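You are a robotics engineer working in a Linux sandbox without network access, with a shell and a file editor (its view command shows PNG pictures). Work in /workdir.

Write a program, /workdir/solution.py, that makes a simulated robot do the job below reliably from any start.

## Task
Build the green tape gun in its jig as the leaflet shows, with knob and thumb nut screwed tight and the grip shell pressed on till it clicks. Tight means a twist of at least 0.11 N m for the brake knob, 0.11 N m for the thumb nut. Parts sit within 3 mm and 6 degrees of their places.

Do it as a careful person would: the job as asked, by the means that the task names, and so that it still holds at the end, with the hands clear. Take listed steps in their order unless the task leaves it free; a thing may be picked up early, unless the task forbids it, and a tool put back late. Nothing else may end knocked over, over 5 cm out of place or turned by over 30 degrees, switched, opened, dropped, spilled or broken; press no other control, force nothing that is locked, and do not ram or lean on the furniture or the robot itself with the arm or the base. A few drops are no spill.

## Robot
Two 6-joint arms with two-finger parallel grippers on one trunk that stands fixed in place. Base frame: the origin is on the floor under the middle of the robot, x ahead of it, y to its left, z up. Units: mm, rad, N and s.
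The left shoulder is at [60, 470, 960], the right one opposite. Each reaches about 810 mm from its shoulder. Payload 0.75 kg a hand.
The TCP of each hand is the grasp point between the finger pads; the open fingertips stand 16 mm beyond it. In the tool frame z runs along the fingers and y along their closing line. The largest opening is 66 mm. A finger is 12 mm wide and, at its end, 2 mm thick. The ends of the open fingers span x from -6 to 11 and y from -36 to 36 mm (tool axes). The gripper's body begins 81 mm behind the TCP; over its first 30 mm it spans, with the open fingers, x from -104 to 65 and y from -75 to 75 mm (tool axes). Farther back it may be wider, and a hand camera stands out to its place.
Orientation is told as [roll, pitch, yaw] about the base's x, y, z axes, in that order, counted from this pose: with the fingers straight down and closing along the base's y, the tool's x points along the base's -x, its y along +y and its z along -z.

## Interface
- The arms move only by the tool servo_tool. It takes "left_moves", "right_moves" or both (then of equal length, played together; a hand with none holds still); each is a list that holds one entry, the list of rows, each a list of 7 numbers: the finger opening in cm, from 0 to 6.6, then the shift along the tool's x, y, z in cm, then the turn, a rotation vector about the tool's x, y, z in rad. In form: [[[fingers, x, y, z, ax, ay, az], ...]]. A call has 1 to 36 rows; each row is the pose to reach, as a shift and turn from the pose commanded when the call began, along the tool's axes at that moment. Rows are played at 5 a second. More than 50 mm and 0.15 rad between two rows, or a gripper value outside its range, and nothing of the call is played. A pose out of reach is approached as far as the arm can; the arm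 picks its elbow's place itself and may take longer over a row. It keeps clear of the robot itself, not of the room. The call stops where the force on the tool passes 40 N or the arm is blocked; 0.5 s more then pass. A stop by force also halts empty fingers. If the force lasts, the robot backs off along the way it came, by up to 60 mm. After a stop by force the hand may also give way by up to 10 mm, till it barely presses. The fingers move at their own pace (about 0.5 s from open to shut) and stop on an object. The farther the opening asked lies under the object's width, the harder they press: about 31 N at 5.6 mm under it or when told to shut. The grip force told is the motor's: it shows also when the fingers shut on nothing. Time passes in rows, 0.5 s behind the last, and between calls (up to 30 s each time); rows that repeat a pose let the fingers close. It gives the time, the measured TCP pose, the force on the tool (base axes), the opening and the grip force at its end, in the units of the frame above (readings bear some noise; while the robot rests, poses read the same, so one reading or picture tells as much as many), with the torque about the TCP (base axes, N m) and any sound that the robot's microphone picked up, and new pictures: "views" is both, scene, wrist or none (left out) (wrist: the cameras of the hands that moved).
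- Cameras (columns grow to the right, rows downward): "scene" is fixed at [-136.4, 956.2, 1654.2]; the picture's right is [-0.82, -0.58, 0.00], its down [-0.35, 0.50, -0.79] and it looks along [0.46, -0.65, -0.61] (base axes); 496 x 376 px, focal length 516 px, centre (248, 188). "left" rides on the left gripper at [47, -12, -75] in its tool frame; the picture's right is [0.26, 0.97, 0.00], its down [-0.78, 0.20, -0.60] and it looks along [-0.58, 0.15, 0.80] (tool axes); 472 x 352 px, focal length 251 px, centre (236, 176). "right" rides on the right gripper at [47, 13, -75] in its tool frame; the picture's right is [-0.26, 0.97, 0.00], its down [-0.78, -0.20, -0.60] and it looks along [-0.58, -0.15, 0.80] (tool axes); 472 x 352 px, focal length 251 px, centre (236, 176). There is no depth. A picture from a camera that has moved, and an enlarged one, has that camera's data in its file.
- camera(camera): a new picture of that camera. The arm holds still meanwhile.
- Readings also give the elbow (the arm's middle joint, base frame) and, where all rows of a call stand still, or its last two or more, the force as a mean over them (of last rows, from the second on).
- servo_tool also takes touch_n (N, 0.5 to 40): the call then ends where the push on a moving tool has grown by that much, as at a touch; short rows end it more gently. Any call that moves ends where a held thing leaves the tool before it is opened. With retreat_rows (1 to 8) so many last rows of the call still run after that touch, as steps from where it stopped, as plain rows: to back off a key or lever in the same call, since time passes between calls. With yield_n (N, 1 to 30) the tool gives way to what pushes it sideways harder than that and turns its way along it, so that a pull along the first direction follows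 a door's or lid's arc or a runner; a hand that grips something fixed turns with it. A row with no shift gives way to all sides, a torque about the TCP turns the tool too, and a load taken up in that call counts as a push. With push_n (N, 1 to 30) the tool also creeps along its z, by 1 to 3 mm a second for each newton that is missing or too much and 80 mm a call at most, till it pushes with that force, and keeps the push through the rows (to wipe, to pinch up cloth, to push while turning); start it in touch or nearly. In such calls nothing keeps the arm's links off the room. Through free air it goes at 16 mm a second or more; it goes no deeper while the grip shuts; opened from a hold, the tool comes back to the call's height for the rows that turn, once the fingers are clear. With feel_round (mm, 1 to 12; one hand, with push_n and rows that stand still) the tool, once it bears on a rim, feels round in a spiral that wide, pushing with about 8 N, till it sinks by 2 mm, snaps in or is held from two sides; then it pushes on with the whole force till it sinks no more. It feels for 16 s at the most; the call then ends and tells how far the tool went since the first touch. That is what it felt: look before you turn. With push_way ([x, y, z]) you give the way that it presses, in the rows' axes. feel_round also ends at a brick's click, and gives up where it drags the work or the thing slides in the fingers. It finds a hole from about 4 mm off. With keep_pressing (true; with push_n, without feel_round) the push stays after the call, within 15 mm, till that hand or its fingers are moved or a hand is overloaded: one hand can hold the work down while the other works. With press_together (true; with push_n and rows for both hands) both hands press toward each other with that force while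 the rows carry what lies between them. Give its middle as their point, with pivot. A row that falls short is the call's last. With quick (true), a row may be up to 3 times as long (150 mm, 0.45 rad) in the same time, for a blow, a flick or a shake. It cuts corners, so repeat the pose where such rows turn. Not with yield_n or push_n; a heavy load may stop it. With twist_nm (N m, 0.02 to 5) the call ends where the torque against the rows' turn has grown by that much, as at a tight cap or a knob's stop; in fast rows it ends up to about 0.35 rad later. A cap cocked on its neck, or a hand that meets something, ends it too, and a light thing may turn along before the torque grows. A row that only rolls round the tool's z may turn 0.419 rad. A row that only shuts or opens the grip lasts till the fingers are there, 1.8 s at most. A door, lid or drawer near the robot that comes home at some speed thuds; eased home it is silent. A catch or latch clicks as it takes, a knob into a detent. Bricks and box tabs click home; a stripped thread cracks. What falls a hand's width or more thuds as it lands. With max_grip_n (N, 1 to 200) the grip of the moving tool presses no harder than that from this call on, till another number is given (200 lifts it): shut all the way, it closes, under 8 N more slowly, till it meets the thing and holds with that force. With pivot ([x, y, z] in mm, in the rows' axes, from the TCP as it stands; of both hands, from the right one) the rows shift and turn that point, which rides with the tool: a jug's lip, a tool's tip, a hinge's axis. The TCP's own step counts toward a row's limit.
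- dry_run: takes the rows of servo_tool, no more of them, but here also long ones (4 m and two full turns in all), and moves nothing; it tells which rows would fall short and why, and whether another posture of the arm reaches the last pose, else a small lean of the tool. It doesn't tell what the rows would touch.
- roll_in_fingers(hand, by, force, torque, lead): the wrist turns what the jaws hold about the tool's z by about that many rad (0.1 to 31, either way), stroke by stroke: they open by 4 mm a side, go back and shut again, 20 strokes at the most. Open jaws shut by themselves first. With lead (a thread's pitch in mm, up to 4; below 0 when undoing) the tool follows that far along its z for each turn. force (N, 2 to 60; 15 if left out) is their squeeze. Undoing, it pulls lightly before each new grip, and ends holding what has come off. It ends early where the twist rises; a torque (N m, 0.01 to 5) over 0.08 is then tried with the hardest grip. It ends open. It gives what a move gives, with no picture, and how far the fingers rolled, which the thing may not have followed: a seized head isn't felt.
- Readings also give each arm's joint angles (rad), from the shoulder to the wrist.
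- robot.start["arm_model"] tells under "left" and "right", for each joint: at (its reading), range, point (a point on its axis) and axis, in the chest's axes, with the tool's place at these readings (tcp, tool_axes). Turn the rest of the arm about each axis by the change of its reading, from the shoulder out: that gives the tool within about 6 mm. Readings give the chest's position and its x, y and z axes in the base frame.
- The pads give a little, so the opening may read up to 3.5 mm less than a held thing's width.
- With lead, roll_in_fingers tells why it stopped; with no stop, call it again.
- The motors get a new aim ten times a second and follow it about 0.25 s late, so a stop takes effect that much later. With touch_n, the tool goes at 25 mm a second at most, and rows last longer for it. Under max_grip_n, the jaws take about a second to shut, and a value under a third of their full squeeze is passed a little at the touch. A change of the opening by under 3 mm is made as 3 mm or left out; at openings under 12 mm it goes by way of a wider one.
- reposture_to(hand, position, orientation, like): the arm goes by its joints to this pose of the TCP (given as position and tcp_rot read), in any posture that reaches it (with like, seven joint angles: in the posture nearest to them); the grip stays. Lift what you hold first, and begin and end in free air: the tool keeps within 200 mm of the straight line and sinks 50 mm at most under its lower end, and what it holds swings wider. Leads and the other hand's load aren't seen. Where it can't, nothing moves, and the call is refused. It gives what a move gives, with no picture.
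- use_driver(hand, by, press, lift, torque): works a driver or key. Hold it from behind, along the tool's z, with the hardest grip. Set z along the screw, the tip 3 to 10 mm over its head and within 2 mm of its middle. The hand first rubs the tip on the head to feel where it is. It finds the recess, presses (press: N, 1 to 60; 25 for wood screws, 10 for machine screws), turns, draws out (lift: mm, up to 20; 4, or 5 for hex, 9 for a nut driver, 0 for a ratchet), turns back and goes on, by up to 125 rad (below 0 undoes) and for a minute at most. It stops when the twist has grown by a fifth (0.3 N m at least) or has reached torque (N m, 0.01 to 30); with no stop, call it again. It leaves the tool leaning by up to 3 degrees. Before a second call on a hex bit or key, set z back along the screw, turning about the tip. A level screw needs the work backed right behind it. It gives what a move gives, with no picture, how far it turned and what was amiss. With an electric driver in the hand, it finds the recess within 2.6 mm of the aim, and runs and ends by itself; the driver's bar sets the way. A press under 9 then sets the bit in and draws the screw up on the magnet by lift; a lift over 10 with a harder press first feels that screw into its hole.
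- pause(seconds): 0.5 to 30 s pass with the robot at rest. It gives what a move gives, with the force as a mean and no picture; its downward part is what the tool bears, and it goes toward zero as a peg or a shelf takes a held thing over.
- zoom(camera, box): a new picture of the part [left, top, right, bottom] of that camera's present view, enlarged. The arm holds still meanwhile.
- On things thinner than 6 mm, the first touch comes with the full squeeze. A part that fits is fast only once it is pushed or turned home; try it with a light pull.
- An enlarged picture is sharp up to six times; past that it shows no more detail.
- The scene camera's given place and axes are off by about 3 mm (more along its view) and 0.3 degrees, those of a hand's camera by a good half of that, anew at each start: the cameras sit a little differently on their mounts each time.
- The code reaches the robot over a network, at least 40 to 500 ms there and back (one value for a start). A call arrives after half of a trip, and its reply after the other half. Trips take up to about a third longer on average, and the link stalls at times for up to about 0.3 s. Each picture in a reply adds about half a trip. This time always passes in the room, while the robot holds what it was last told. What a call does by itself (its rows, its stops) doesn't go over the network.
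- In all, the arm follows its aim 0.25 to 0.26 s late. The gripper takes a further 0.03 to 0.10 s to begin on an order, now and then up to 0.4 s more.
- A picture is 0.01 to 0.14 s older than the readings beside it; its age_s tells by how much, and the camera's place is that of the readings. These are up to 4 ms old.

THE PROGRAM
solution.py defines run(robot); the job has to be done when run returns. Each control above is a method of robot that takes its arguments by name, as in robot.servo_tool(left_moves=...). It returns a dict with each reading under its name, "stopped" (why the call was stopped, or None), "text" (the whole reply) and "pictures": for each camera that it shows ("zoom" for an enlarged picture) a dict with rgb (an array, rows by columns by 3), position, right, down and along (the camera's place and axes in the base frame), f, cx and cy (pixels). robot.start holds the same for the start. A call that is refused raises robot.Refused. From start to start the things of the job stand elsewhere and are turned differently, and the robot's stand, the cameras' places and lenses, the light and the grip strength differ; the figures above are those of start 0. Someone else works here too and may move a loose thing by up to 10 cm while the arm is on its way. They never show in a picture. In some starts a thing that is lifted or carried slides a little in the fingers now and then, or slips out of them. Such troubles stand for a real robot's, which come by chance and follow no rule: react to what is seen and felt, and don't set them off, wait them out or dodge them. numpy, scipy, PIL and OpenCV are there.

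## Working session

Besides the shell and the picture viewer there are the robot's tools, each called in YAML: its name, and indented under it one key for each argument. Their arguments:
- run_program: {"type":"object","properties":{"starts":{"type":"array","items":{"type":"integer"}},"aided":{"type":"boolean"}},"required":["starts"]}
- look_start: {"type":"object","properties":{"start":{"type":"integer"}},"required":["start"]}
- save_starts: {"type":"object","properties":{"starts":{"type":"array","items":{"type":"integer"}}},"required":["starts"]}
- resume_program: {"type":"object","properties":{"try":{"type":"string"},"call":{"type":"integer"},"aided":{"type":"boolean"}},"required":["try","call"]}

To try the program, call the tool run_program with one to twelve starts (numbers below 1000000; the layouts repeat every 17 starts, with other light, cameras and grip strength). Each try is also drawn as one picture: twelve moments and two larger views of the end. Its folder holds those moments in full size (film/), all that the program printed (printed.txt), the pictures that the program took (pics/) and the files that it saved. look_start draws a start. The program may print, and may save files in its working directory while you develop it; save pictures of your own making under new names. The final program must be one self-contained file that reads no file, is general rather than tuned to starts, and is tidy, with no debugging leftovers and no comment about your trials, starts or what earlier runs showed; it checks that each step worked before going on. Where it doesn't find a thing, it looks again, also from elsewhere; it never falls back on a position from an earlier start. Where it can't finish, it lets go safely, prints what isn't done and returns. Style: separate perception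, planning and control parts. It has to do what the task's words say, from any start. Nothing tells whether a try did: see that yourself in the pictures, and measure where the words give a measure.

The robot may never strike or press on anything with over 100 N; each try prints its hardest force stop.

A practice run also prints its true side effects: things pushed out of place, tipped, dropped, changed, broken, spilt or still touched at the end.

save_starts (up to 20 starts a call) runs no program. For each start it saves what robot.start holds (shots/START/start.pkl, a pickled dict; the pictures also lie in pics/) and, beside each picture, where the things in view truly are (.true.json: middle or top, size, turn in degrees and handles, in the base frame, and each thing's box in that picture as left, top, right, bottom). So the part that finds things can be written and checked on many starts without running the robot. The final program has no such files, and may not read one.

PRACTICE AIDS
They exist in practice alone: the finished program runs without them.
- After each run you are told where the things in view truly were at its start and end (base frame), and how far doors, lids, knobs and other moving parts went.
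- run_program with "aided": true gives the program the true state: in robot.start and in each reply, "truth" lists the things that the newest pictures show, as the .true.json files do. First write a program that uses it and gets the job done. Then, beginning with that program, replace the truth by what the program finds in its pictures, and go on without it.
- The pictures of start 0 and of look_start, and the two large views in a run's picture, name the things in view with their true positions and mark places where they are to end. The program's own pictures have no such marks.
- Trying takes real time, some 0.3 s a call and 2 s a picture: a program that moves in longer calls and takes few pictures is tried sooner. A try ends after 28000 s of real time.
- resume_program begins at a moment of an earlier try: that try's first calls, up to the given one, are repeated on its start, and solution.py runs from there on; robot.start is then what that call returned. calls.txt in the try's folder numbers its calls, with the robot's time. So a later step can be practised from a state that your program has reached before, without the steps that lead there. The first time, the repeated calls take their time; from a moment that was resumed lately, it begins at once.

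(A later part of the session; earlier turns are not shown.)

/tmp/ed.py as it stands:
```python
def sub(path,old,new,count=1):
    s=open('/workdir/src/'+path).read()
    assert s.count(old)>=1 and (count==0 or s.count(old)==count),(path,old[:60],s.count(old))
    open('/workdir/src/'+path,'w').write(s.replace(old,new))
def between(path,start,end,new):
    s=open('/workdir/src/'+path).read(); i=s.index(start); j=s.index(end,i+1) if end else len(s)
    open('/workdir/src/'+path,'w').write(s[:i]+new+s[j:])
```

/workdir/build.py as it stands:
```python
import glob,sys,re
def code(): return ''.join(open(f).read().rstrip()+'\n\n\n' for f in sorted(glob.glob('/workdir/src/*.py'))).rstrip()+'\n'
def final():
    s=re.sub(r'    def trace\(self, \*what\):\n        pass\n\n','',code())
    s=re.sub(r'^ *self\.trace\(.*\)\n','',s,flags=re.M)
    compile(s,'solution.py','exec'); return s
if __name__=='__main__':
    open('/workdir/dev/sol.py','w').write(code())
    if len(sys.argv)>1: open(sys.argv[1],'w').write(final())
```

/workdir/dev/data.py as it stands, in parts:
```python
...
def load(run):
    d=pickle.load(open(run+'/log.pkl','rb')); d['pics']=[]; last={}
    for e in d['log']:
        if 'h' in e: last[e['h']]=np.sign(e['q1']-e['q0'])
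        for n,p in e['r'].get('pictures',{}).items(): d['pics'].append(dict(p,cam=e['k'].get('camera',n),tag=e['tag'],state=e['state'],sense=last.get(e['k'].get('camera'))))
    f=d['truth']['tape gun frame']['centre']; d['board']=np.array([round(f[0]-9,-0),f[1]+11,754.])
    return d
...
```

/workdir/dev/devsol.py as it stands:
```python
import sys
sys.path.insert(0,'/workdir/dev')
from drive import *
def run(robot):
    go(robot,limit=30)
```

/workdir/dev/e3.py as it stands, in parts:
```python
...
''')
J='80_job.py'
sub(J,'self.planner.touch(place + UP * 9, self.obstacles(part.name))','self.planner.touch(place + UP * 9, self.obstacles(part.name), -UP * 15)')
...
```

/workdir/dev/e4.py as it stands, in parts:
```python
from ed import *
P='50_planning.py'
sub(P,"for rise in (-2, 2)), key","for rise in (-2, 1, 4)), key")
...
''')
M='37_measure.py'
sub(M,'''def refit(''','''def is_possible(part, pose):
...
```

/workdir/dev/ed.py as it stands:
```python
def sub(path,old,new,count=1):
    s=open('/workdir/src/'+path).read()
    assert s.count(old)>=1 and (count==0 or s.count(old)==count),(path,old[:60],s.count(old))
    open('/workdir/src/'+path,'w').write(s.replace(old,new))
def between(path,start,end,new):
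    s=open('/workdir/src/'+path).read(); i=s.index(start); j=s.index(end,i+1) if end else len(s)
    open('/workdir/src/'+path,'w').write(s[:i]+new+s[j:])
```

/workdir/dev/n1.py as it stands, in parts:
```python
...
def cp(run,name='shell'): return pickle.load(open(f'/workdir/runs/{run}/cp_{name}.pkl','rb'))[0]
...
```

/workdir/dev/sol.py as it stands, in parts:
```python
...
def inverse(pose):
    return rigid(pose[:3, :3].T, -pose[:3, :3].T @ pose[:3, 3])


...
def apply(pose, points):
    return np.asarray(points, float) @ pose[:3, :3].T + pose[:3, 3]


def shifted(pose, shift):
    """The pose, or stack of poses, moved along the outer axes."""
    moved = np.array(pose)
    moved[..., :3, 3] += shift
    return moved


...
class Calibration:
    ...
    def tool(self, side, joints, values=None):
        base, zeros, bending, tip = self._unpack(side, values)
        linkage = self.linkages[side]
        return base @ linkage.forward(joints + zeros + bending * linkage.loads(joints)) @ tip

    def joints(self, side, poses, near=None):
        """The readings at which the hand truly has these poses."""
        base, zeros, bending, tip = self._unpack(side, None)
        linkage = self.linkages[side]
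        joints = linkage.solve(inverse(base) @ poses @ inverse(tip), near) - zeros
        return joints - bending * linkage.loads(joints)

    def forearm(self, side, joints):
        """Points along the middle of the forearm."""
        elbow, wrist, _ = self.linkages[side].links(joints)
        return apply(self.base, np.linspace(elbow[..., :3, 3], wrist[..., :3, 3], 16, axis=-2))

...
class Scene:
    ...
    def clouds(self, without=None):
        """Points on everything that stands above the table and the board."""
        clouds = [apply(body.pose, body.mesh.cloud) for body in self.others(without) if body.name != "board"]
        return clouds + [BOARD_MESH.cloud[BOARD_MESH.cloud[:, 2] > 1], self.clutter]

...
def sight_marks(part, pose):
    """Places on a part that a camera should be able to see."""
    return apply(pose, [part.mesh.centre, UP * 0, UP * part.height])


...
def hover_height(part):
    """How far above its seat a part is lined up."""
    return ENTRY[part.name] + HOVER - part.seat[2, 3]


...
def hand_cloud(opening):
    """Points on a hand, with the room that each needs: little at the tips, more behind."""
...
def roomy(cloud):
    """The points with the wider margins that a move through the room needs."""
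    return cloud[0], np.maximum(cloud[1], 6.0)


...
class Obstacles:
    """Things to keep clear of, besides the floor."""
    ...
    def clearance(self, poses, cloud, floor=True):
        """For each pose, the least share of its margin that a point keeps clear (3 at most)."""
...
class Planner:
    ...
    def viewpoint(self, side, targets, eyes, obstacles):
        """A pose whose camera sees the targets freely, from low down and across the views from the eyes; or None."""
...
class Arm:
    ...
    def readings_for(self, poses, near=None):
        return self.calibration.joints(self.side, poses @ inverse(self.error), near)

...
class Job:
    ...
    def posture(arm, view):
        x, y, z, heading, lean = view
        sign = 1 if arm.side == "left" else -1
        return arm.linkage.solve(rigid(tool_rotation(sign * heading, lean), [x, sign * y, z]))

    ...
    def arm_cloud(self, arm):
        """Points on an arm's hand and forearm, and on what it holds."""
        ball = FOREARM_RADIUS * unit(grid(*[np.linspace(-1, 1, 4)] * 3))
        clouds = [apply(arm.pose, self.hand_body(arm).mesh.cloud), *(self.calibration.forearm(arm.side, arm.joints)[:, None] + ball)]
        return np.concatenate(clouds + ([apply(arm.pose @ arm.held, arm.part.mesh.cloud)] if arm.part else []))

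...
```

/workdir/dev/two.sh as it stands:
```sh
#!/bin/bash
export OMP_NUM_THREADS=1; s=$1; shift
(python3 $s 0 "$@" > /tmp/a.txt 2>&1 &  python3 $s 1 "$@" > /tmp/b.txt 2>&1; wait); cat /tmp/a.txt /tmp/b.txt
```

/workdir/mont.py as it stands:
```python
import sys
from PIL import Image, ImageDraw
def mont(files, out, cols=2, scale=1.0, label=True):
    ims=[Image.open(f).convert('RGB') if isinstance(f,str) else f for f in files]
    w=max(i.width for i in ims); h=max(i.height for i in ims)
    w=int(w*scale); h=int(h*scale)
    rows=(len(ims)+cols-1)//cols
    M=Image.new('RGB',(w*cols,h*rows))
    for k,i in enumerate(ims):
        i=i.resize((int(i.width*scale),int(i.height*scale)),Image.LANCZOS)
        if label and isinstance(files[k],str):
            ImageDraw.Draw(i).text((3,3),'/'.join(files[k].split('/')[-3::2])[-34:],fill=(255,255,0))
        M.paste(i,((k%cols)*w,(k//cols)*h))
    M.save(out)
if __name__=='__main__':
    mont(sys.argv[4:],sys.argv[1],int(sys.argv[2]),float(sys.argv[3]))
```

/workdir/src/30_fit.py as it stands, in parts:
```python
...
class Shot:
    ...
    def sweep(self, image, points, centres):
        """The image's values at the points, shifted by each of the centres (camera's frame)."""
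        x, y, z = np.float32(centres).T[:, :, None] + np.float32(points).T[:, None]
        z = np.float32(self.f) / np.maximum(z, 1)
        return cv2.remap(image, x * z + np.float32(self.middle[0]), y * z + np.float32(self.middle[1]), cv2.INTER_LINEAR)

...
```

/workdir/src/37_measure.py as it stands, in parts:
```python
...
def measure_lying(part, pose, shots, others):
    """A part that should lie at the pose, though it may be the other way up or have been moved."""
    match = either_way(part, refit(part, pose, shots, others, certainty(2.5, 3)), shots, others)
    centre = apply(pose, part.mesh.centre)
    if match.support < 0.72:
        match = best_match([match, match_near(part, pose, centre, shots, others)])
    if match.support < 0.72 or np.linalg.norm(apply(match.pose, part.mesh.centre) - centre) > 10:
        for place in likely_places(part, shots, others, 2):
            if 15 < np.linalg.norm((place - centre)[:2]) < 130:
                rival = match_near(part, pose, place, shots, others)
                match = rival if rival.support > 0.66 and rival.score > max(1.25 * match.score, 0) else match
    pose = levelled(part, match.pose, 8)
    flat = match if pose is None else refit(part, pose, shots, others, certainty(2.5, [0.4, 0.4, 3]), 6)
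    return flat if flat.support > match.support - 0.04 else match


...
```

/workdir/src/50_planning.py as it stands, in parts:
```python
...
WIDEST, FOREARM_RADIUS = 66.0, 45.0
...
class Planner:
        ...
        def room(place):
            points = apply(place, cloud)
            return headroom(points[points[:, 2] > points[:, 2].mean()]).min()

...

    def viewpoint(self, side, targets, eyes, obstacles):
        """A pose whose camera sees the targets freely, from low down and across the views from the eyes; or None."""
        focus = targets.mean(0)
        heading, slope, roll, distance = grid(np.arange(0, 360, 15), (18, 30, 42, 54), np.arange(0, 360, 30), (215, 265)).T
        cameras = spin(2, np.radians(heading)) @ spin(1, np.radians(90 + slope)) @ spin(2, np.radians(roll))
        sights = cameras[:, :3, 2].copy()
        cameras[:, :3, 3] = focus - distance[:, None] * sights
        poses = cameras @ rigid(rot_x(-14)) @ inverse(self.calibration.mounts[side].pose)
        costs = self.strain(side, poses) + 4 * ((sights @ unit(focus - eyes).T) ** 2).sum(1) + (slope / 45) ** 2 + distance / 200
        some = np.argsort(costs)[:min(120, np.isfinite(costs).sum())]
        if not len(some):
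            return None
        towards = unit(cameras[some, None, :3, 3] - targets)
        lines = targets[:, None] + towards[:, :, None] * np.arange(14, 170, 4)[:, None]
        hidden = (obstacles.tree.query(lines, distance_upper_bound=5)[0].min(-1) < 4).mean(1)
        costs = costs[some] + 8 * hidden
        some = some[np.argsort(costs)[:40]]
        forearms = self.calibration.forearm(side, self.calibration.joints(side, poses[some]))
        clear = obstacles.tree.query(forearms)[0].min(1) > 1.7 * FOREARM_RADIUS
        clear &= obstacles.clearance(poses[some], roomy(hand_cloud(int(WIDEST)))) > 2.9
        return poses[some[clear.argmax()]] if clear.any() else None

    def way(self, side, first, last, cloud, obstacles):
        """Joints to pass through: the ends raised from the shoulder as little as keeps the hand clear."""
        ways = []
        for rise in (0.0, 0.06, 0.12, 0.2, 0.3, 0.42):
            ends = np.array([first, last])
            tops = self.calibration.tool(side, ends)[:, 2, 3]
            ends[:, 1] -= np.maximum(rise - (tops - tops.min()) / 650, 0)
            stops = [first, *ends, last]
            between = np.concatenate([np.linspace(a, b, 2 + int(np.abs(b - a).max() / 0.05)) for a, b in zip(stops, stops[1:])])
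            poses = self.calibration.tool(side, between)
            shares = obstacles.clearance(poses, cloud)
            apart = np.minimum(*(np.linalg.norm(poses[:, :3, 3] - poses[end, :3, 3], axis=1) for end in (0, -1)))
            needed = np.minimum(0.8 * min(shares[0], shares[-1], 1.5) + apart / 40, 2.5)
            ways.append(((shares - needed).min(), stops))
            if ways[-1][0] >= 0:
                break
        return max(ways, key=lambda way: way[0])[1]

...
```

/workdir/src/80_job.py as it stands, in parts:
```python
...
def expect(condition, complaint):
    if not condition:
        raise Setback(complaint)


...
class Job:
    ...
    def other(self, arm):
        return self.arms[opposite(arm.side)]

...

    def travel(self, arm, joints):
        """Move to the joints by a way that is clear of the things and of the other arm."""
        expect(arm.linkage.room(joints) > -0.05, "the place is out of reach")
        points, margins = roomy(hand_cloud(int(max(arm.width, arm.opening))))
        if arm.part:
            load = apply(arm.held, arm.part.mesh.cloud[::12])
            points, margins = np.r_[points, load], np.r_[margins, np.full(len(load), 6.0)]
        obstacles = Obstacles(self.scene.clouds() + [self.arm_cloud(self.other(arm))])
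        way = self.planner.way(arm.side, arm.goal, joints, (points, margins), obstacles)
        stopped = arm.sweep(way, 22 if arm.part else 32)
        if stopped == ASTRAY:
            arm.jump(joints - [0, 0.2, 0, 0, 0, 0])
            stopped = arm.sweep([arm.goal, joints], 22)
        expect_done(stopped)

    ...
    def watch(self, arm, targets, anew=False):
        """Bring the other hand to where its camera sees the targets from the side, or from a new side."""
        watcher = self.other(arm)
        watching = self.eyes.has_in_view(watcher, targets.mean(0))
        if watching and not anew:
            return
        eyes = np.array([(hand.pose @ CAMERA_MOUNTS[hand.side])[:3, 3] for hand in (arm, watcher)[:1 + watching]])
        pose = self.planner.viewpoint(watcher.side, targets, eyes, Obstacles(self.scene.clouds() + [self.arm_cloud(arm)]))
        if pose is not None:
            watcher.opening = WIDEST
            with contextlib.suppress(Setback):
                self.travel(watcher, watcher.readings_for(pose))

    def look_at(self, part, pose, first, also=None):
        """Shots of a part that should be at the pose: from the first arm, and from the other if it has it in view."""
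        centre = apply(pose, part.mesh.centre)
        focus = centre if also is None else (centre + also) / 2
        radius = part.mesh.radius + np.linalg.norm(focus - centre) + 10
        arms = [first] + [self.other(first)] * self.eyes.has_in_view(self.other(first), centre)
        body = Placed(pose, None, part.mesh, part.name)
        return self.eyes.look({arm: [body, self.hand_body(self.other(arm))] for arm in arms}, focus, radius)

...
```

```bash
cd /workdir; cat src/40_calibration.py; sed -n 95,174p src/10_geometry.py; sed -n 86,93p runs/038_start107/calls.txt | cut -c1-300; grep -h "leant\|passed its limit\|meet" runs/03[4-8]*/trace.txt | cut -c1-200 | head -30
```

```text
SIDES = ("left", "right")


def opposite(side):
    return SIDES[1 - SIDES.index(side)]


class Calibration:
    """Where the hands truly are, learnt from what their cameras see of the work.

    The unknowns are the base's place and, for each arm, the joints' zeros,
    their bending under load and the place of the TCP.
    """

    ARM_SPREAD = np.r_[np.radians([1, 1, 1, 2, 2, 2]), np.radians([0, 1.5, 2, 6, 6, 0]), 1.5, 1.5, 1.5]
    SPREAD = np.r_[30, 30, 10, np.radians([0.3, 0.3, 3]), ARM_SPREAD, ARM_SPREAD]
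    SCATTER = np.linalg.inv(certainty(1.0, 0.25))

    def __init__(self, start):
        self.linkages = {side: Linkage(side, start) for side in SIDES}
        self.mounts = {side: Placed(CAMERA_MOUNTS[side], certainty(1.5, 0.25)) for side in SIDES}
        self.anchor(rigid(None, [530.0, 0.0, BOARD_TOP]))

    def anchor(self, board):
        """Start afresh from a rough pose of the board in the base frame."""
        self.board = board
        self.values = np.zeros(len(self.SPREAD))
        self.covariance = np.eye(len(self.SPREAD))
        self.loosen(0, 0)

    def loosen(self, mm, degrees):
        """Keep what has been learnt, but allow for the board having slid and turned by about so much."""
        loose = [0, 1, 5]
        self.covariance[loose, loose] += (np.array([mm, mm, np.radians(degrees)]) / self.SPREAD[loose]) ** 2
        self.belief, self.sightings = (self.values, np.linalg.inv(self.covariance)), []

    def _unpack(self, side, values):
        values = (self.values if values is None else values) * self.SPREAD
        own = values[6:].reshape(2, -1)[SIDES.index(side)]
        return inverse(nudged(self.board, values[:6])), own[:6], own[6:12], rigid(None, own[12:])

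    @property
    def base(self):
        return self._unpack(SIDES[0], None)[0]

    def tool(self, side, joints, values=None):
        base, zeros, bending, tip = self._unpack(side, values)
        linkage = self.linkages[side]
        return base @ linkage.forward(joints + zeros + bending * linkage.loads(joints)) @ tip

    def joints(self, side, poses, near=None):
        """The readings at which the hand truly has these poses."""
        base, zeros, bending, tip = self._unpack(side, None)
        linkage = self.linkages[side]
        joints = linkage.solve(inverse(base) @ poses @ inverse(tip), near) - zeros
        return joints - bending * linkage.loads(joints)

    def forearm(self, side, joints):
        """Points along the middle of the forearm."""
        elbow, wrist, _ = self.linkages[side].links(joints)
        return apply(self.base, np.linspace(elbow[..., :3, 3], wrist[..., :3, 3], 16, axis=-2))

    def _slopes(self, side, joints):
        """Camera poses at the readings, and their twists by each unknown."""
        poses = np.array([self.tool(side, joints, self.values + step) @ self.mounts[side].pose
                          for step in np.r_[np.zeros((1, len(self.values))), 1e-3 * np.eye(len(self.values))]])
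        turn = poses[1:, ..., :3, :3] @ np.swapaxes(poses[0, ..., :3, :3], -1, -2)
        twists = np.concatenate([poses[1:, ..., :3, 3] - poses[0, ..., :3, 3], turn[..., [2, 0, 1], [1, 2, 0]]], -1)
        return poses[0], np.moveaxis(twists, 0, -1) / 1e-3

    def camera(self, side, joints):
        pose, slopes = self._slopes(side, joints)
        return Placed(pose, np.linalg.inv(slopes @ self.covariance @ slopes.T + 2 * self.SCATTER))

    def learn(self, side, joints, camera):
        """Take in a camera whose pose was fitted to the work."""
        seen = np.linalg.inv(camera.spread) - camera.prior + certainty(100, 30)
        pose = nudged(camera.pose, np.linalg.solve(seen, camera.prior @ difference(camera.pose, camera.expected)))
        self.sightings.append((side, joints, pose, np.linalg.inv(np.linalg.inv(seen) + self.SCATTER)))
        for _ in range(3 if len(self.sightings) < 12 else 1):
            self._solve()

    def _solve(self):
        normal = self.belief[1].copy()
        pull = normal @ (self.belief[0] - self.values)
        for side in SIDES:
            own = [s[1:] for s in self.sightings if s[0] == side]
            if not own:
                continue
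            poses, slopes = self._slopes(side, np.array([s[0] for s in own]))
            for (_, seen, weight), pose, slope in zip(own, poses, slopes):
                miss = difference(seen, pose)
                expected = np.linalg.inv(np.linalg.inv(weight) + slope @ self.covariance @ slope.T)
                weight = weight / (1 + miss @ expected @ miss / 25)
                normal += slope.T @ weight @ slope
                pull = pull + slope.T @ weight @ miss
        self.covariance = np.linalg.inv(normal)
        self.values = self.values + self.covariance @ pull




def tool_rotation(heading, lean, roll=0.0):
    """Fingers down, leaned towards the heading, then rolled (degrees)."""
    return rot_z(heading) @ rot_y(-lean) @ TOOL_DOWN @ rot_z(roll)


def spin(axis, angles):
    """A stack of poses turned about the x (0), y (1) or z (2) axis."""
    angles = np.asarray(angles, float)
    poses = np.tile(np.eye(4), angles.shape + (1, 1))
    i, j = (axis + 1) % 3, (axis + 2) % 3
    poses[..., i, i] = poses[..., j, j] = np.cos(angles)
    poses[..., j, i] = np.sin(angles)
    poses[..., i, j] = -np.sin(angles)
    return poses


class Linkage:
    """One arm's nominal kinematics in the base frame; works on stacks too."""

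    UPPER, FORE, HAND = 305.94, 300.0, 199.7
    CRANK = np.arctan2(60.0, 300.0)
    MOVING = [0, 1, 3, 4, 5, 6]

    def __init__(self, side, start):
        model = start["arm_model"][side]
        self.shoulder = np.array(start["chest position"]) + model["point"][1]
        self.low, self.high = np.array(model["range"])[self.MOVING].T
        self.signs = np.array([-1, 1, 1, -1, 1, -1]) if side == "left" else np.ones(6)

    def links(self, joints):
        """Frames at the elbow, at the wrist (before it bends) and at the TCP."""
        a = np.moveaxis(np.asarray(joints) * self.signs, -1, 0)
        upper = rigid(None, self.shoulder) @ spin(2, a[0]) @ spin(1, a[1] + self.CRANK)
        elbow = upper @ rigid(None, UP * self.UPPER) @ spin(1, a[2] - self.CRANK)
        wrist = elbow @ rigid(None, UP * self.FORE) @ spin(2, a[3])
        return elbow, wrist, wrist @ spin(1, a[4]) @ spin(2, a[5]) @ rigid(None, UP * self.HAND)

    def forward(self, joints):
        return self.links(joints)[2]

    def solve(self, poses, near=None):
        """Joints for the poses, elbow up and the wrist bent the nearer way; NaN where out of reach."""
        wrist = poses[..., :3, 3] - poses[..., :3, 2] * self.HAND - self.shoulder
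        span = np.linalg.norm(wrist, axis=-1)
        span = np.where((span < self.UPPER + self.FORE) & (span > 100), span, np.nan)
        yaw = np.arctan2(wrist[..., 1], wrist[..., 0])
        slope = np.arccos(wrist[..., 2] / span)
        spare = (self.UPPER ** 2 - self.FORE ** 2) / span
        upper = slope - np.arccos((span + spare) / (2 * self.UPPER)) - self.CRANK
        fore = slope + np.arccos((span - spare) / (2 * self.FORE))
        turn = spin(1, -fore) @ spin(2, -yaw) @ poses
        twist = np.arctan2(turn[..., 1, 2], turn[..., 0, 2]) * self.signs[3]
        way = np.where(np.cos(twist - (0 if near is None else near[..., 3])) < 0, -1, 1)
        return np.stack([yaw, upper, fore - upper,
                         np.arctan2(way * turn[..., 1, 2], way * turn[..., 0, 2]),
                         way * np.arccos(np.clip(turn[..., 2, 2], -1, 1)),
                         np.arctan2(way * turn[..., 2, 1], -way * turn[..., 2, 0])], -1) * self.signs

    def room(self, joints):
        """Radians left to a limit or a straight elbow."""
        low = np.maximum(self.low, [-np.inf, -np.inf, self.CRANK + 0.16, -np.inf, -np.inf, -np.inf])
        return np.nan_to_num(np.minimum(joints - low, self.high - joints).min(-1), nan=-1.0)

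    def loads(self, joints):
        """Levers (m) of the elbow, wrist and hand about each joint that gravity loads."""
        elbow, wrist, tool = self.links(joints)
        hinge = elbow[..., :3, 1]
        moment = np.cross(UP, tool[..., :3, 2]) * self.HAND / 1000
        fore = (np.cross(UP, elbow[..., :3, 2]) * hinge).sum(-1) * self.FORE / 1000
        upper = (np.cross(UP, elbow[..., :3, 3] - self.shoulder) * hinge).sum(-1) / 1000
        hand = (moment * hinge).sum(-1)
        roll = (moment * wrist[..., :3, 2]).sum(-1) * self.signs[3]
        bend = (moment * wrist[..., :3, 1]).sum(-1)
        none = np.zeros_like(upper)
        return np.stack([none, 1.4 * upper + fore + 0.4 * hand, fore + 0.4 * hand,
                         0.4 * roll, 0.4 * bend, none], -1)


86 193.1 s servo_tool
87 200.8 s servo_tool
88 203.3 s servo_tool
89 203.7 s camera
90 204.4 s camera
91 204.8 s zoom
92 208.1 s servo_tool
93 209.3 s reposture_to
   <519 servo_tool> right hand out of reach, approached as far as the arm can: row 12 (row 12: the arm would meet the other arm; short by 6.0 mm and 0.017 rad)
   <521 servo_tool> right hand out of reach, approached as far as the arm can: row 5 (row 5: the arm would meet the other arm; short by 10.0 mm and 0.017 rad)
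   <103 servo_tool> left hand out of reach, approached as far as the arm can: row 19 (row 19: the arm would meet the other arm; short by 22.0 mm and 0.087 rad) stopped in row 19 (left hand): the arm w
   <368 servo_tool> left hand out of reach, approached as far as the arm can: row 30 (row 30: the arm would meet the robot's body; short by 6.0 mm and 0.017 rad)
   <370 servo_tool> left hand out of reach, approached as far as the arm can: row 2 (row 2: the arm would meet the robot's body; short by 44.0 mm and 0.052 rad)
   <477 servo_tool> stopped in row 8 (right hand): the force on the tool passed its limit at 50 N (the readings are from after the stop); the commanded pose is now the measured one
   <88 servo_tool> the left forearm leant on something, up to 25 N stopped in row 9 (right hand): the force on the tool passed its limit at 40 N (the readings are from after the stop) (hand on the oth
   <92 servo_tool> left hand out of reach, approached as far as the arm can: row 3 (row 3: the arm would meet the other arm; short by 6.0 mm and 0.035 rad) the left forearm leant on something, up to 6
   <94 servo_tool> the left forearm leant on something, up to 4 N
```

```bash
cd /workdir; cat dev/harness.py; grep -h "<88 \|<92 " runs/038_start107/trace.txt; grep -B6 -A4 "<477" runs/038_start105/trace.txt | cut -c1-250; ls runs/038_start107/film; python3 - <<'E'
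import json
for f in ('089_left','090_right'):
    j=json.load(open(f'runs/038_start107/pics/{f}.json')); print({k:j[k] for k in ('position','along')})
E
```

```text
"""development wrapper: counts calls, keeps the truth, logs sounds and stops"""
class Logged:
    def __init__(s,robot):
        s._r=robot; s.start=robot.start; s.Refused=robot.Refused; s.log=[]; s.truth={}; s.last=robot.start; s._note(robot.start)
    def _note(s,r):
        for t in r.get('truth',[]) or []: s.truth[t['name']]=t
    def __getattr__(s,name):
        f=getattr(s._r,name)
        def g(**k):
            s.log.append(None); r=f(**k); s._note(r)
            if 'left_position' in r:
                s.last=r; odd=[l[:160] for l in r['text'].split('\n') if 'joints allow' not in l and 'stops so far' not in l and not l.startswith(('left_','right_','chest','clock')) and 'torque grew' not in l and l.strip()]
                if odd: print(f'   <{len(s.log)} {name}>',*odd,file=open('trace.txt','a'),flush=True)
            return r
        return g
   <88 servo_tool> the left forearm leant on something, up to 25 N stopped in row 9 (right hand): the force on the tool passed its limit at 40 N (the readings are from after the stop) (hand on the other arm); the commanded pose
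   <92 servo_tool> left hand out of reach, approached as far as the arm can: row 3 (row 3: the arm would meet the other arm; short by 6.0 mm and 0.035 rad) the left forearm leant on something, up to 6 N
[442 1217s] seen guide v38 sup 0.00 sc -inf [  89.4 -344.9   -4.8] tilt 90  n2
[444 1217s] far right [11.6  1. ] [  -8.7 -424.    59.6]
[444 1217s] seen guide v39 sup 0.28 sc -2.4 [  83.5 -334.4   -0.9] tilt 89  n2
!! guide: not where it was
[471 1286s] found guide [-123.6 -324.6   -4.7]
[474 1321s] seen guide v40 sup 0.51 sc 0.3 [-123.4 -324.6   -2.6] tilt 89  n2
   <477 servo_tool> stopped in row 8 (right hand): the force on the tool passed its limit at 50 N (the readings are from after the stop); the commanded pose is now the measured one
[477 1328s] nudged guide [array([36. ,  0.2,  0. ])] False [-134.9 -301.1   -0.9] [0.7 0.2 2.2]
[484 1336s] seen guide v41 sup 0.53 sc -0.1 [-123.7 -324.4   -2.2] tilt 90  n2
[489 1344s] seen guide v42 sup 0.31 sc -2.1 [-124.9 -314.4    4. ] tilt 90  n4
!! guide: not where it was
00_0s.png
01_88s.png
02_125s.png
03_201s.png
04_292s.png
05_457s.png
06_643s.png
07_949s.png
08_1111s.png
09_1366s.png
10_1599s.png
11_1985s.pngTraceback (most recent call last):
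  File "<stdin>", line 3, in <module>
FileNotFoundError: [Errno 2] No such file or directory: 'runs/038_start107/pics/089_left.json'
```

```bash
cd /workdir; ls runs/038_start107/pics | sed -n '/08[0-9]_\|09[0-9]_/p' | tr '\n' ' '; python3 mont.py /tmp/m.png 2 1.2 runs/038_start107/film/03_201s.png runs/038_start107/pics/09[0-1]_[lr]*.png
```

```text
080_zoom.json 080_zoom.png 081_right.json 081_right.png 082_zoom.json 082_zoom.png 086_left.json 086_left.png 087_zoom.json 087_zoom.png Traceback (most recent call last):
  File "/workdir/mont.py", line 16, in <module>
    mont(sys.argv[4:],sys.argv[1],int(sys.argv[2]),float(sys.argv[3]))
    ~~~~^^^^^^^^^^^^^^^^^^^^^^^^^^^^^^^^^^^^^^^^^^^^^^^^^^^^^^^^^^^^^^
  File "/workdir/mont.py", line 4, in mont
    ims=[Image.open(f).convert('RGB') if isinstance(f,str) else f for f in files]
         ~~~~~~~~~~^^^
    fp = builtins.open(filename, "rb")
FileNotFoundError: [Errno 2] No such file or directory: 'runs/038_start107/pics/09[0-1]_[lr]*.png'
```

View /tmp/m.png

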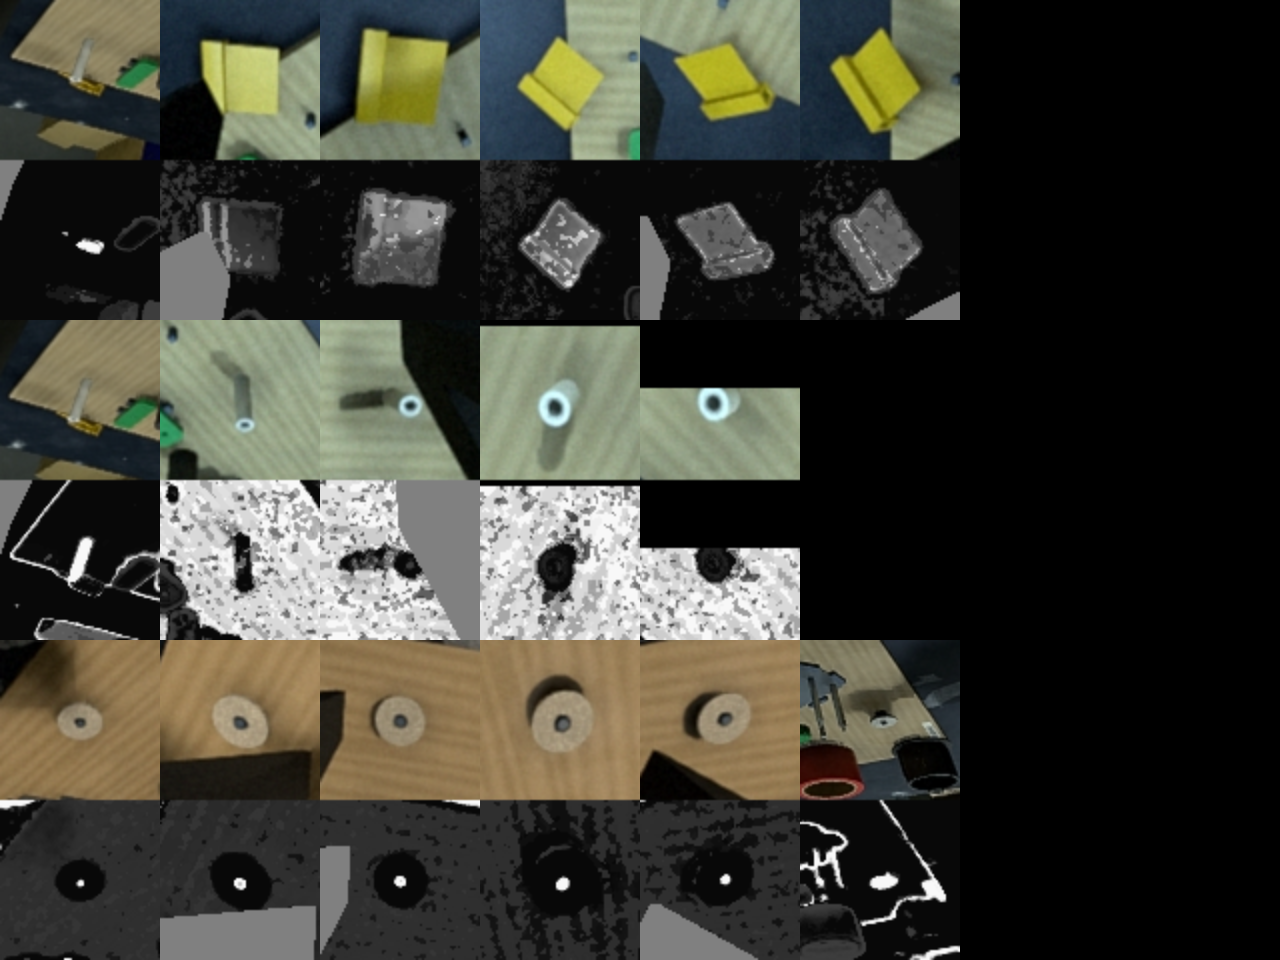

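View /workdir/runs/038_start107/film/03_201s.png

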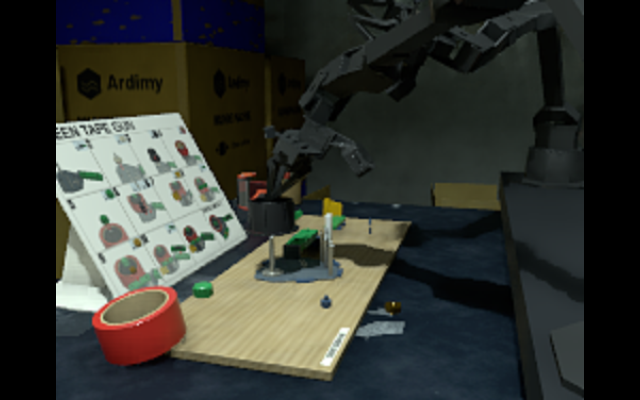

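```bash
cd /workdir/dev; cat n1.py | head -20; cat > w1.py <<'E'
from n1 import *
d=pickle.load(open('/workdir/runs/038_start107/v008.pkl','rb'))
job=cp('038_start107','hub') if 0 else pickle.load(open('/workdir/runs/038_start107/cp_hub.pkl','rb'))[0]
L,R=job.arms['left'],job.arms['right']; C=job.calibration
L.joints=L.goal=C.joints('left',d['hand']); L.error=np.eye(4); L.part=PARTS['hub']; L.held=inverse(d['hand'])@d['pose']; L.width=21
del job.scene.bodies['hub']
print('left hand',d['hand'][:3,3],d['hand'][:3,2]*10,'forearm',C.forearm('left',L.joints)[[0,-1]])
R.joints=R.goal=job.posture(R,PARK)
targets=sight_marks(L.part,shifted(L.part.seat,UP*hover_height(L.part)))
eyes=np.array([(L.pose@CAMERA_MOUNTS['left'])[:3,3]])
ob=Obstacles(job.scene.clouds()+[job.arm_cloud(L)])
pose=job.planner.viewpoint('right',targets,eyes,ob); q=R.readings_for(pose); print('view',pose[:3,3],pose[:3,2]*10,q*57.3,C.forearm('right',q)[[0,-1]])
cloud=roomy(hand_cloud(66))
way=job.planner.way('right',R.goal,q,cloud,ob); print(np.array(way)*57.3)
B=np.concatenate([np.linspace(a,b,6) for a,b in zip(way,way[1:])]); P=C.tool('right',B)
arm=Obstacles([job.arm_cloud(L)])
for p,b,s in zip(P,B,ob.clearance(P,cloud)): print((p@CAMERA_MOUNTS['right'])[:3,3],round(s,1),round(arm.tree.query(apply(p,cloud[0]))[0].min()),round(arm.tree.query(C.forearm('right',b))[0].min()))
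E
OMP_NUM_THREADS=1 python3 w1.py
```

```text
from drive import *
from PIL import ImageDraw
def cp(run,name='shell'): return pickle.load(open(f'/workdir/runs/{run}/cp_{name}.pkl','rb'))[0]
def plan_img(job,poses=(),part=None):
    im=Image.new('RGB',(420,520),'white'); d=ImageDraw.Draw(im); f=lambda p:(p[0]+60,-p[1]+20-0)
    d.rectangle([f((-130,0)),f((130,-350))],outline='brown')
    for c in job.scene.clouds():
        for p in c[::3]: d.point(f(p),fill='black')
    for q in poses:
        for p in apply(q,part.mesh.cloud[::5]): d.point(f(p),fill='green')
    return im
if __name__=='__main__':
    runs=['023_start35','024_start35','026_start52','023_start48','024_start48','028_start65','034_start82','034_start77']
    M=Image.new('RGB',(420*4,1040))
    for i,r in enumerate(runs): M.paste(plan_img(cp(r)),(420*(i%4),520*(i//4)))
    M.resize((1260,780)).save('/tmp/m.png')
left hand [ 42.5  81.4 135.9] [ 5.1  0.3 -8.6] forearm [[-267.4  269.3  403.6]
 [ -46.    90.1  309.3]]
view [  0.2 -40.1 145.6] [ 5.6  8.2 -1. ] [  44.2   43.6   92.5  -20.3  -40.6 -124. ] [[-267.8 -348.2  381.4]
 [-119.2 -202.3  165.4]]
[[   8.4  -15.7  114.4    0.    81.3    8.4]
 [   8.4  -15.7  114.4    0.    81.3    8.4]
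 [  44.2   43.6   92.5  -20.3  -40.6 -124. ]
 [  44.2   43.6   92.5  -20.3  -40.6 -124. ]]
[-222.8 -469.1  343. ] 3.0 450 552
[-222.8 -469.1  343. ] 3.0 450 552
[-222.8 -469.1  343. ] 3.0 450 552
[-222.8 -469.1  343. ] 3.0 450 552
[-222.8 -469.1  343. ] 3.0 450 552
[-222.8 -469.1  343. ] 3.0 450 552
[-222.8 -469.1  343. ] 3.0 450 552
[-135.6 -448.5  294.2] 3.0 370 492
[ -49.1 -399.9  252.6] 3.0 278 418
[  14.7 -319.2  222.9] 3.0 201 338
[  31.9 -218.4  202. ] 3.0 120 268
[  -8.2 -123.9  180.9] 3.0 28 231
[  -8.2 -123.9  180.9] 3.0 28 231
[  -8.2 -123.9  180.9] 3.0 28 231
[  -8.2 -123.9  180.9] 3.0 28 231
[  -8.2 -123.9  180.9] 3.0 28 231
[  -8.2 -123.9  180.9] 3.0 28 231
[  -8.2 -123.9  180.9] 3.0 28 231
```

```bash
cd /workdir/dev; python3 - <<'E'
from ed import *
sub('50_planning.py','''    def viewpoint(self, side, targets, eyes, obstacles):
        """A pose whose camera sees the targets freely, from low down and across the views from the eyes; or None."""''','''    def viewpoints(self, side, targets, eyes, obstacles):
        """Poses whose camera sees the targets freely, from low down and across the views from the eyes; best first."""''')
sub('50_planning.py','''        if not len(some):
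            return None
        towards''','''        if not len(some):
            return []
        towards''')
sub('50_planning.py','''        return poses[some[clear.argmax()]] if clear.any() else None
''','''        return poses[some[clear]]
''')
sub('50_planning.py','''        """Joints to pass through: the ends raised from the shoulder as little as keeps the hand clear."""''','''        """How much room is to spare, and the joints to pass through: the ends, raised as little as keeps the arm clear."""''')
sub('50_planning.py','''            shares = obstacles.clearance(poses, cloud)
            apart''','''            forearms = obstacles.tree.query(self.calibration.forearm(side, between), distance_upper_bound=90)[0].min(1)
            shares = np.minimum(obstacles.clearance(poses, cloud), (forearms - FOREARM_RADIUS) / 10)
            apart''')
sub('50_planning.py','''        return max(ways, key=lambda way: way[0])[1]''','''        return max(ways, key=lambda way: way[0])''')
between('80_job.py','    def travel(self, arm, joints):','        stopped = arm.sweep(way, 22 if','''    def way_to(self, arm, joints):
        """The clearest way past the things and the other arm: (room to spare, joints to pass through)."""
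        points, margins = roomy(hand_cloud(int(max(arm.width, arm.opening))))
        if arm.part:
            load = apply(arm.held, arm.part.mesh.cloud[::12])
            points, margins = np.r_[points, load], np.r_[margins, np.full(len(load), 6.0)]
        obstacles = Obstacles(self.scene.clouds() + [self.arm_cloud(self.other(arm))])
        return self.planner.way(arm.side, arm.goal, joints, (points, margins), obstacles)

    def travel(self, arm, joints):
        expect(arm.linkage.room(joints) > -0.05, "the place is out of reach")
''')
sub('80_job.py','arm.sweep(way, 22 if','arm.sweep(self.way_to(arm, joints)[1], 22 if')
between('80_job.py','        pose = self.planner.viewpoint(','    def look_at(','''        poses = self.planner.viewpoints(watcher.side, targets, eyes, Obstacles(self.scene.clouds() + [self.arm_cloud(arm)]))
        watcher.opening = WIDEST
        for joints in map(watcher.readings_for, poses[:12]):
            if watcher.linkage.room(joints) > 0 and self.way_to(watcher, joints)[0] > -0.3:
                with contextlib.suppress(Setback):
                    self.travel(watcher, joints)
                return

''')
E
cd ..; python3 build.py; grep -h "seen " runs/0[23]*/trace.txt | awk '{for(i=1;i<=NF;i++) if($i=="sup" && $(i+1)<0.6 && $(i+1)>0.49 && $(i+3)>0) print}' | tr -s ' ' | cut -c1-120 | head -50
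```

```text
[66 160s] seen shell v2 sup 0.50 sc 0.6 [ 167.6 -291.4 -5.2] tilt 169 ([169, -292, -7], 180, 109) n2
[68 160s] seen shell v3 sup 0.57 sc 1.1 [ 163.2 -291.7 -4.3] tilt 170 ([169, -292, -7], 180, 109) n2
[87 202s] seen shell v9 sup 0.59 sc 5.7 [ 41.1 -73.2 36.7] tilt 1 ([40, -74, 37], 0, -91) n4
[45 114s] seen shell v2 sup 0.56 sc 1.6 [ 131.2 -336.6 18.7] tilt 90 ([147, -339, 1], 31, -107) n2
[701 1525s] seen nut v61 sup 0.57 sc 1.3 [-57.8 73.1 27. ] tilt 90 ([-1047, -1217, -742], 90, 35) n2
[742 1633s] seen nut v66 sup 0.52 sc 0.3 [-53.4 55.7 16.1] tilt 90 ([-1047, -1217, -742], 90, 35) n4
[483 1090s] seen wiper v45 sup 0.59 sc 4.5 [-57.5 72.7 29.1] tilt 1 ([-57, 73, 29], 179, -62) n4
[293 714s] seen guide v25 sup 0.57 sc 0.4 [ -21.7 -202.6 19.1] tilt 0 ([-20, -216, 26], 0, 20) n2
[405 980s] seen wiper v35 sup 0.59 sc 3.2 [ -7.4 -336.7 -1. ] tilt 90 ([-8, -337, 5], 90, 180) n2
[121 246s] seen hub v11 sup 0.58 sc 4.7 [45.8 75.9 37.6] tilt 1 ([45, 75, 37], 0, -44) n3
[660 1724s] seen nut v58 sup 0.51 sc 4.3 [-32.5 24.9 68.1] tilt 1 ([-33, 24, 68], 0, 98) n4
[739 1902s] seen shell v66 sup 0.57 sc 5.9 [ 41. -73.8 36.4] tilt 5 ([40, -74, 37], 0, -90) n4
[121 267s] seen shell v13 sup 0.56 sc 4.9 [ 42.5 -72.5 36.2] tilt 0 ([41, -73, 37], 0, -90) n4
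[88 190s] seen shell v9 sup 0.54 sc 5.5 [ 43.4 -72.3 36.3] tilt 1 ([42, -72, 37], 0, -90) n4
[165 354s] seen shell v19 sup 0.57 sc 6.7 [ 41. -73.9 36.3] tilt 1 ([40, -74, 37], 0, -90) n4
[48 150s] seen shell v4 sup 0.54 sc 2.8 [ -4.5 -120.8 1.6] tilt 180 ([-2, -130, 16], 140, -87) n2
[140 354s] seen shell v16 sup 0.58 sc 6.5 [ 42.4 -72.8 36.5] tilt 1 ([41, -73, 37], 0, -90) n4
[99 201s] seen shell v12 sup 0.53 sc 5.7 [ 42.3 -72.5 36.1] tilt 2 ([41, -73, 37], 0, -90) n4
[283 746s] seen guide v27 sup 0.53 sc 0.2 [146.2 85.6 -4.6] tilt 90 n4
[335 906s] seen guide v33 sup 0.50 sc 0.8 [168.2 151.4 17.8] tilt 75 n4
[406 1110s] seen guide v36 sup 0.58 sc 1.8 [159.2 182.3 4. ] tilt 90 n2
[474 1321s] seen guide v40 sup 0.51 sc 0.3 [-123.4 -324.6 -2.6] tilt 89 n2
[594 1667s] seen guide v47 sup 0.58 sc 1.6 [-105.9 -342.7 -1.6] tilt 90 n2
[596 1667s] seen guide v48 sup 0.53 sc 1.0 [-105.8 -340.9 1.1] tilt 81 n2
```

```bash
cd /workdir/dev; python3 - <<'E'
from ed import *
sub('37_measure.py','''    return flat if flat.support > match.support - 0.04 else match
''','''    match = flat if flat.support > match.support - 0.04 else match
    return match if match.support + match.score / 20 > 0.64 else match._replace(score=0.0)
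''')
E
cd ..; python3 build.py; cp dev/devsol.py solution.py; ./odd.py 038 2 | grep -v "guide" | cut -c1-130 | head -90; cd dev; (./two.sh sv2.py guide wiper washer > /tmp/sv.txt 2>&1 &) 
```

```text
##### 038_start104
[124 241s] unregistered left [0. 0.] [-1.5 343. 144.8]
[124 241s] seen roll v12 sup 0.33 sc -6.8 [83. 322.1 22.2] t 3 n1
[125 241s] unregistered left [0. 0.] [-1.5 343. 144.8]
[125 241s] seen roll v13 sup 0.34 sc -4.2 [98.4 312.8 42.8] t 90 n1
!! roll: not where it was
[160 314s] unregistered left [0. 0.] [32.1 343.5 142.9]
[392 870s] at grasp wiper right [0. 0.9 0.9] 5.0 1.3
[397 874s] move wiper right hand over
[452 975s] move cheek right hand over
!! LEFT [] calls 641 cpu 184
was48/28 hub147/78 rol224/120 kno356/187 gui708/296 rub784/343 wip852/386 che950/442 nut1029/493 she1330/585 1432
##### 038_start105
[73 166s] unregistered left [0. 0.] [-91.5 306.9 155.9]
[86 190s] unregistered left [0. 0.] [-86.6 311. 166.6]
[118 260s] unregistered left [0. 0.] [7.8 335.2 147.8]
[125 270s] unregistered left [0. 0.] [12.4 336.5 151.5]
[269 702s] unregistered left [0. 0.] [113.6 222. 85. ]
[272 711s] unregistered left [0. 0.] [113.6 222. 85. ]
[278 739s] unregistered left [0. 0.] [73.5 170.9 76.4]
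[281 746s] unregistered left [0. 0.] [73.5 170.9 76.4]
[287 773s] unregistered left [0. 0.] [74.8 212.7 66. ]
[293 810s] unregistered left [0. 0.] [79.9 200.7 65.2]
[296 817s] unregistered left [0. 0.] [79.9 200.7 65.2]
[329 896s] unregistered left [0. 0.] [113.9 261.1 94.2]
[333 906s] unregistered left [0. 0.] [113.9 261.1 94.2]
<368 servo_tool> left hand out of reach, approached as far as the arm can: row 30 (row 30: the arm would meet the robot'
<369 reposture_to> stopped (left hand): the arm was blocked; the commanded pose is now the measured one
<370 servo_tool> left hand out of reach, approached as far as the arm can: row 2 (row 2: the arm would meet the robot's 
[406 1110s] unregistered left [0. 0.] [97.5 220.8 100.6]
[409 1119s] unregistered left [0. 0.] [97.5 220.8 100.6]
<477 servo_tool> stopped in row 8 (right hand): the force on the tool passed its limit at 50 N (the readings are from af
!! wiper: not found
[768 2044s] at grasp wiper right [4.7 -0.2 2.7] 3.9 1.3
[775 2049s] move wiper right hand over
[780 2062s] offered wiper v67 sup 0.38 sc -1.0 [-48.6 -71.3 187.4] t 51 n2 in [4.8 4.3 3.9] w 51.3
[780 2062s] at grasp wiper left [8.9 -40.1 -28. ]
!! wiper: the other hand could not take it over
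[785 2070s] move wiper right hand over
[805 2123s] at grasp wiper left [-5.5 -5.4 -3. ]
[813 2129s] held wiper v70 sup 0.00 sc -inf [-50.9 50.7 199.2] t 149 n4 in [18.7 3.6 38.3] w 14.8
[819 2143s] held wiper v71 sup 0.48 sc -0.9 [-29.6 72.6 173.2] t 117 n4 in [18.7 3.6 38.3] w 14.8
[820 2152s] move wiper left set down
[826 2166s] held wiper v72 sup 0.42 sc -2.7 [-54.5 235.3 59.9] t 170 n4 in [18.7 3.6 38.3] w 13.0
[832 2178s] held wiper v73 sup 0.00 sc -inf [-54. 228.3 80.1] t 150 n4 in [18.7 3.6 38.3] w 13.0
[841 2200s] seen wiper v74 sup 0.37 sc -3.0 [-52.1 229.1 26.5] t 1 n2
[846 2208s] seen wiper v75 sup 0.41 sc -1.7 [-52.6 229.6 24.2] t 1 n4
!! wiper: not where it was
[877 2289s] seen wiper v76 sup 0.45 sc -0.8 [-32.4 248.9 19.5] t 92 n2
[937 2400s] move cheek right hand over
[1097 2847s] at grasp shell right [0.4 0.6 1.3] 4.6 0.3
<1100 servo_tool> stopped in row 6 (right hand): the held thing left the tool; the commanded pose is now the measured on
!! shell: slipped out of the fingers
[1136 2934s] at grasp shell right [-0.2 -0.2 0.1] 5.8 0.3
!! LEFT [] calls 1179 cpu 625
was52/28 hub149/70 rol238/114 kno312/152 gui672/264 rub1827/663 wip1894/703 che2370/925 nut2463/979 she2806/1083 3004
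##### 038_start106
[114 229s] unregistered left [0. 0.] [-2.2 339.4 110.6]
[120 236s] unregistered left [0. 0.] [7. 344.1 112.3]
[124 249s] unregistered left [0. 0.] [-7.6 152.5 151.6]
[130 256s] unregistered left [0. 0.] [-6.1 152.4 156.6]
[138 266s] unregistered left [0. 0.] [-4.9 153.5 148.7]
[160 301s] at grasp knob right [-0.2 1.9 0. ] 4.6 0.4
[390 863s] at grasp wiper right [-2.2 1.8 -1.7] 3.8 1.8
[395 867s] move wiper right hand over
[456 978s] move cheek right hand over
[634 1451s] move shell right set down
!! LEFT [] calls 695 cpu 173
was48/28 hub138/73 rol210/110 kno284/153 gui693/292 rub764/334 wip830/377 che940/439 nut1037/498 she1422/622 1567
##### 038_start107
<88 servo_tool> the left forearm leant on something, up to 25 N stopped in row 9 (right hand): the force on the tool pas
[91 203s] unregistered right [0. 0.] [-156.4 3.5 362.4]
<92 servo_tool> left hand out of reach, approached as far as the arm can: row 3 (row 3: the arm would meet the other arm
!! hub: the arm was stopped (the other arm is in its way)
<94 servo_tool> the left forearm leant on something, up to 4 N
[125 272s] lower hub 9 [3.4 -1.1 3.6] [-5. 2.8 8.5]
[139 305s] unregistered left [0. 0.] [52.7 350.7 152.4]
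[153 330s] unregistered left [0. 0.] [56.1 350.6 145.8]
[287 775s] unregistered left [0. 0.] [135.8 207.7 89.4]
[289 775s] unregistered left [0. 0.] [135.8 207.7 89.4]
[399 1005s] lower rubber 9 [-0.6 -0.8 -7.3] [2.3 6. 3.6]
[421 1044s] move wiper right set down
[497 1198s] move cheek right hand over
[697 1773s] unregistered right [0. 0.] [14.9 -466.7 104.6]
[708 1797s] move shell right hand over
[715 1819s] unregistered left [0. 0.] [-64. 58.3 173.2]
[722 1830s] unregistered left [0. 0.] [-50.5 8.6 167.4]
[726 1841s] move shell left hand over
!! LEFT [] calls 794 cpu 306
was54/28 hub140/66 rol279/134 kno387/188 gui747/282 rub922/362 wip1015/408 che1169/486 nut1263/539 she1608/651 1975
```

```bash
cd /workdir; grep -A3 "<368" runs/038_start105/trace.txt | cut -c1-300; for n in 0 1 2 3 4 5 6 7 8 9 10 11 12 13 14 15 16; do python3 -c "
import json;j=json.load(open('shots/$n/pics/000_scene.json'));print($n,j['position'],end=' ')"; done; python3 mont.py /tmp/m.png 3 0.95 shots/{0,1,2,3,5,8}/pics/000_scene.png
```

```text
   <368 servo_tool> left hand out of reach, approached as far as the arm can: row 30 (row 30: the arm would meet the robot's body; short by 6.0 mm and 0.017 rad)
   <369 reposture_to> stopped (left hand): the arm was blocked; the commanded pose is now the measured one
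   <370 servo_tool> left hand out of reach, approached as far as the arm can: row 2 (row 2: the arm would meet the robot's body; short by 44.0 mm and 0.052 rad)
[374 1027s] seen guide v35 sup 0.37 sc -1.5 [-112.8 -343.5   12.1] tilt 90  n4
0 [-136.4, 956.2, 1654.2] 1 [246.6, -746.2, 1466.0] 2 [25.7, -950.1, 1668.6] 3 [-294.1, -854.5, 2164.9] 4 [225.8, -755.3, 1428.7] 5 [303.0, 731.6, 1520.0] 6 [-62.5, -807.3, 1720.7] 7 [137.0, 1020.3, 1530.3] 8 [80.3, -486.4, 1583.0] 9 [323.2, 686.3, 1376.5] 10 [132.5, 748.8, 1365.6] 11 [65.6, -1003.0, 1520.2] 12 [282.1, 484.8, 1688.8] 13 [294.3, 692.8, 1514.1] 14 [264.0, -471.7, 1701.2] 15 [289.5, -619.0, 1539.2] 16 [-19.0, -766.4, 1802.6] 
```

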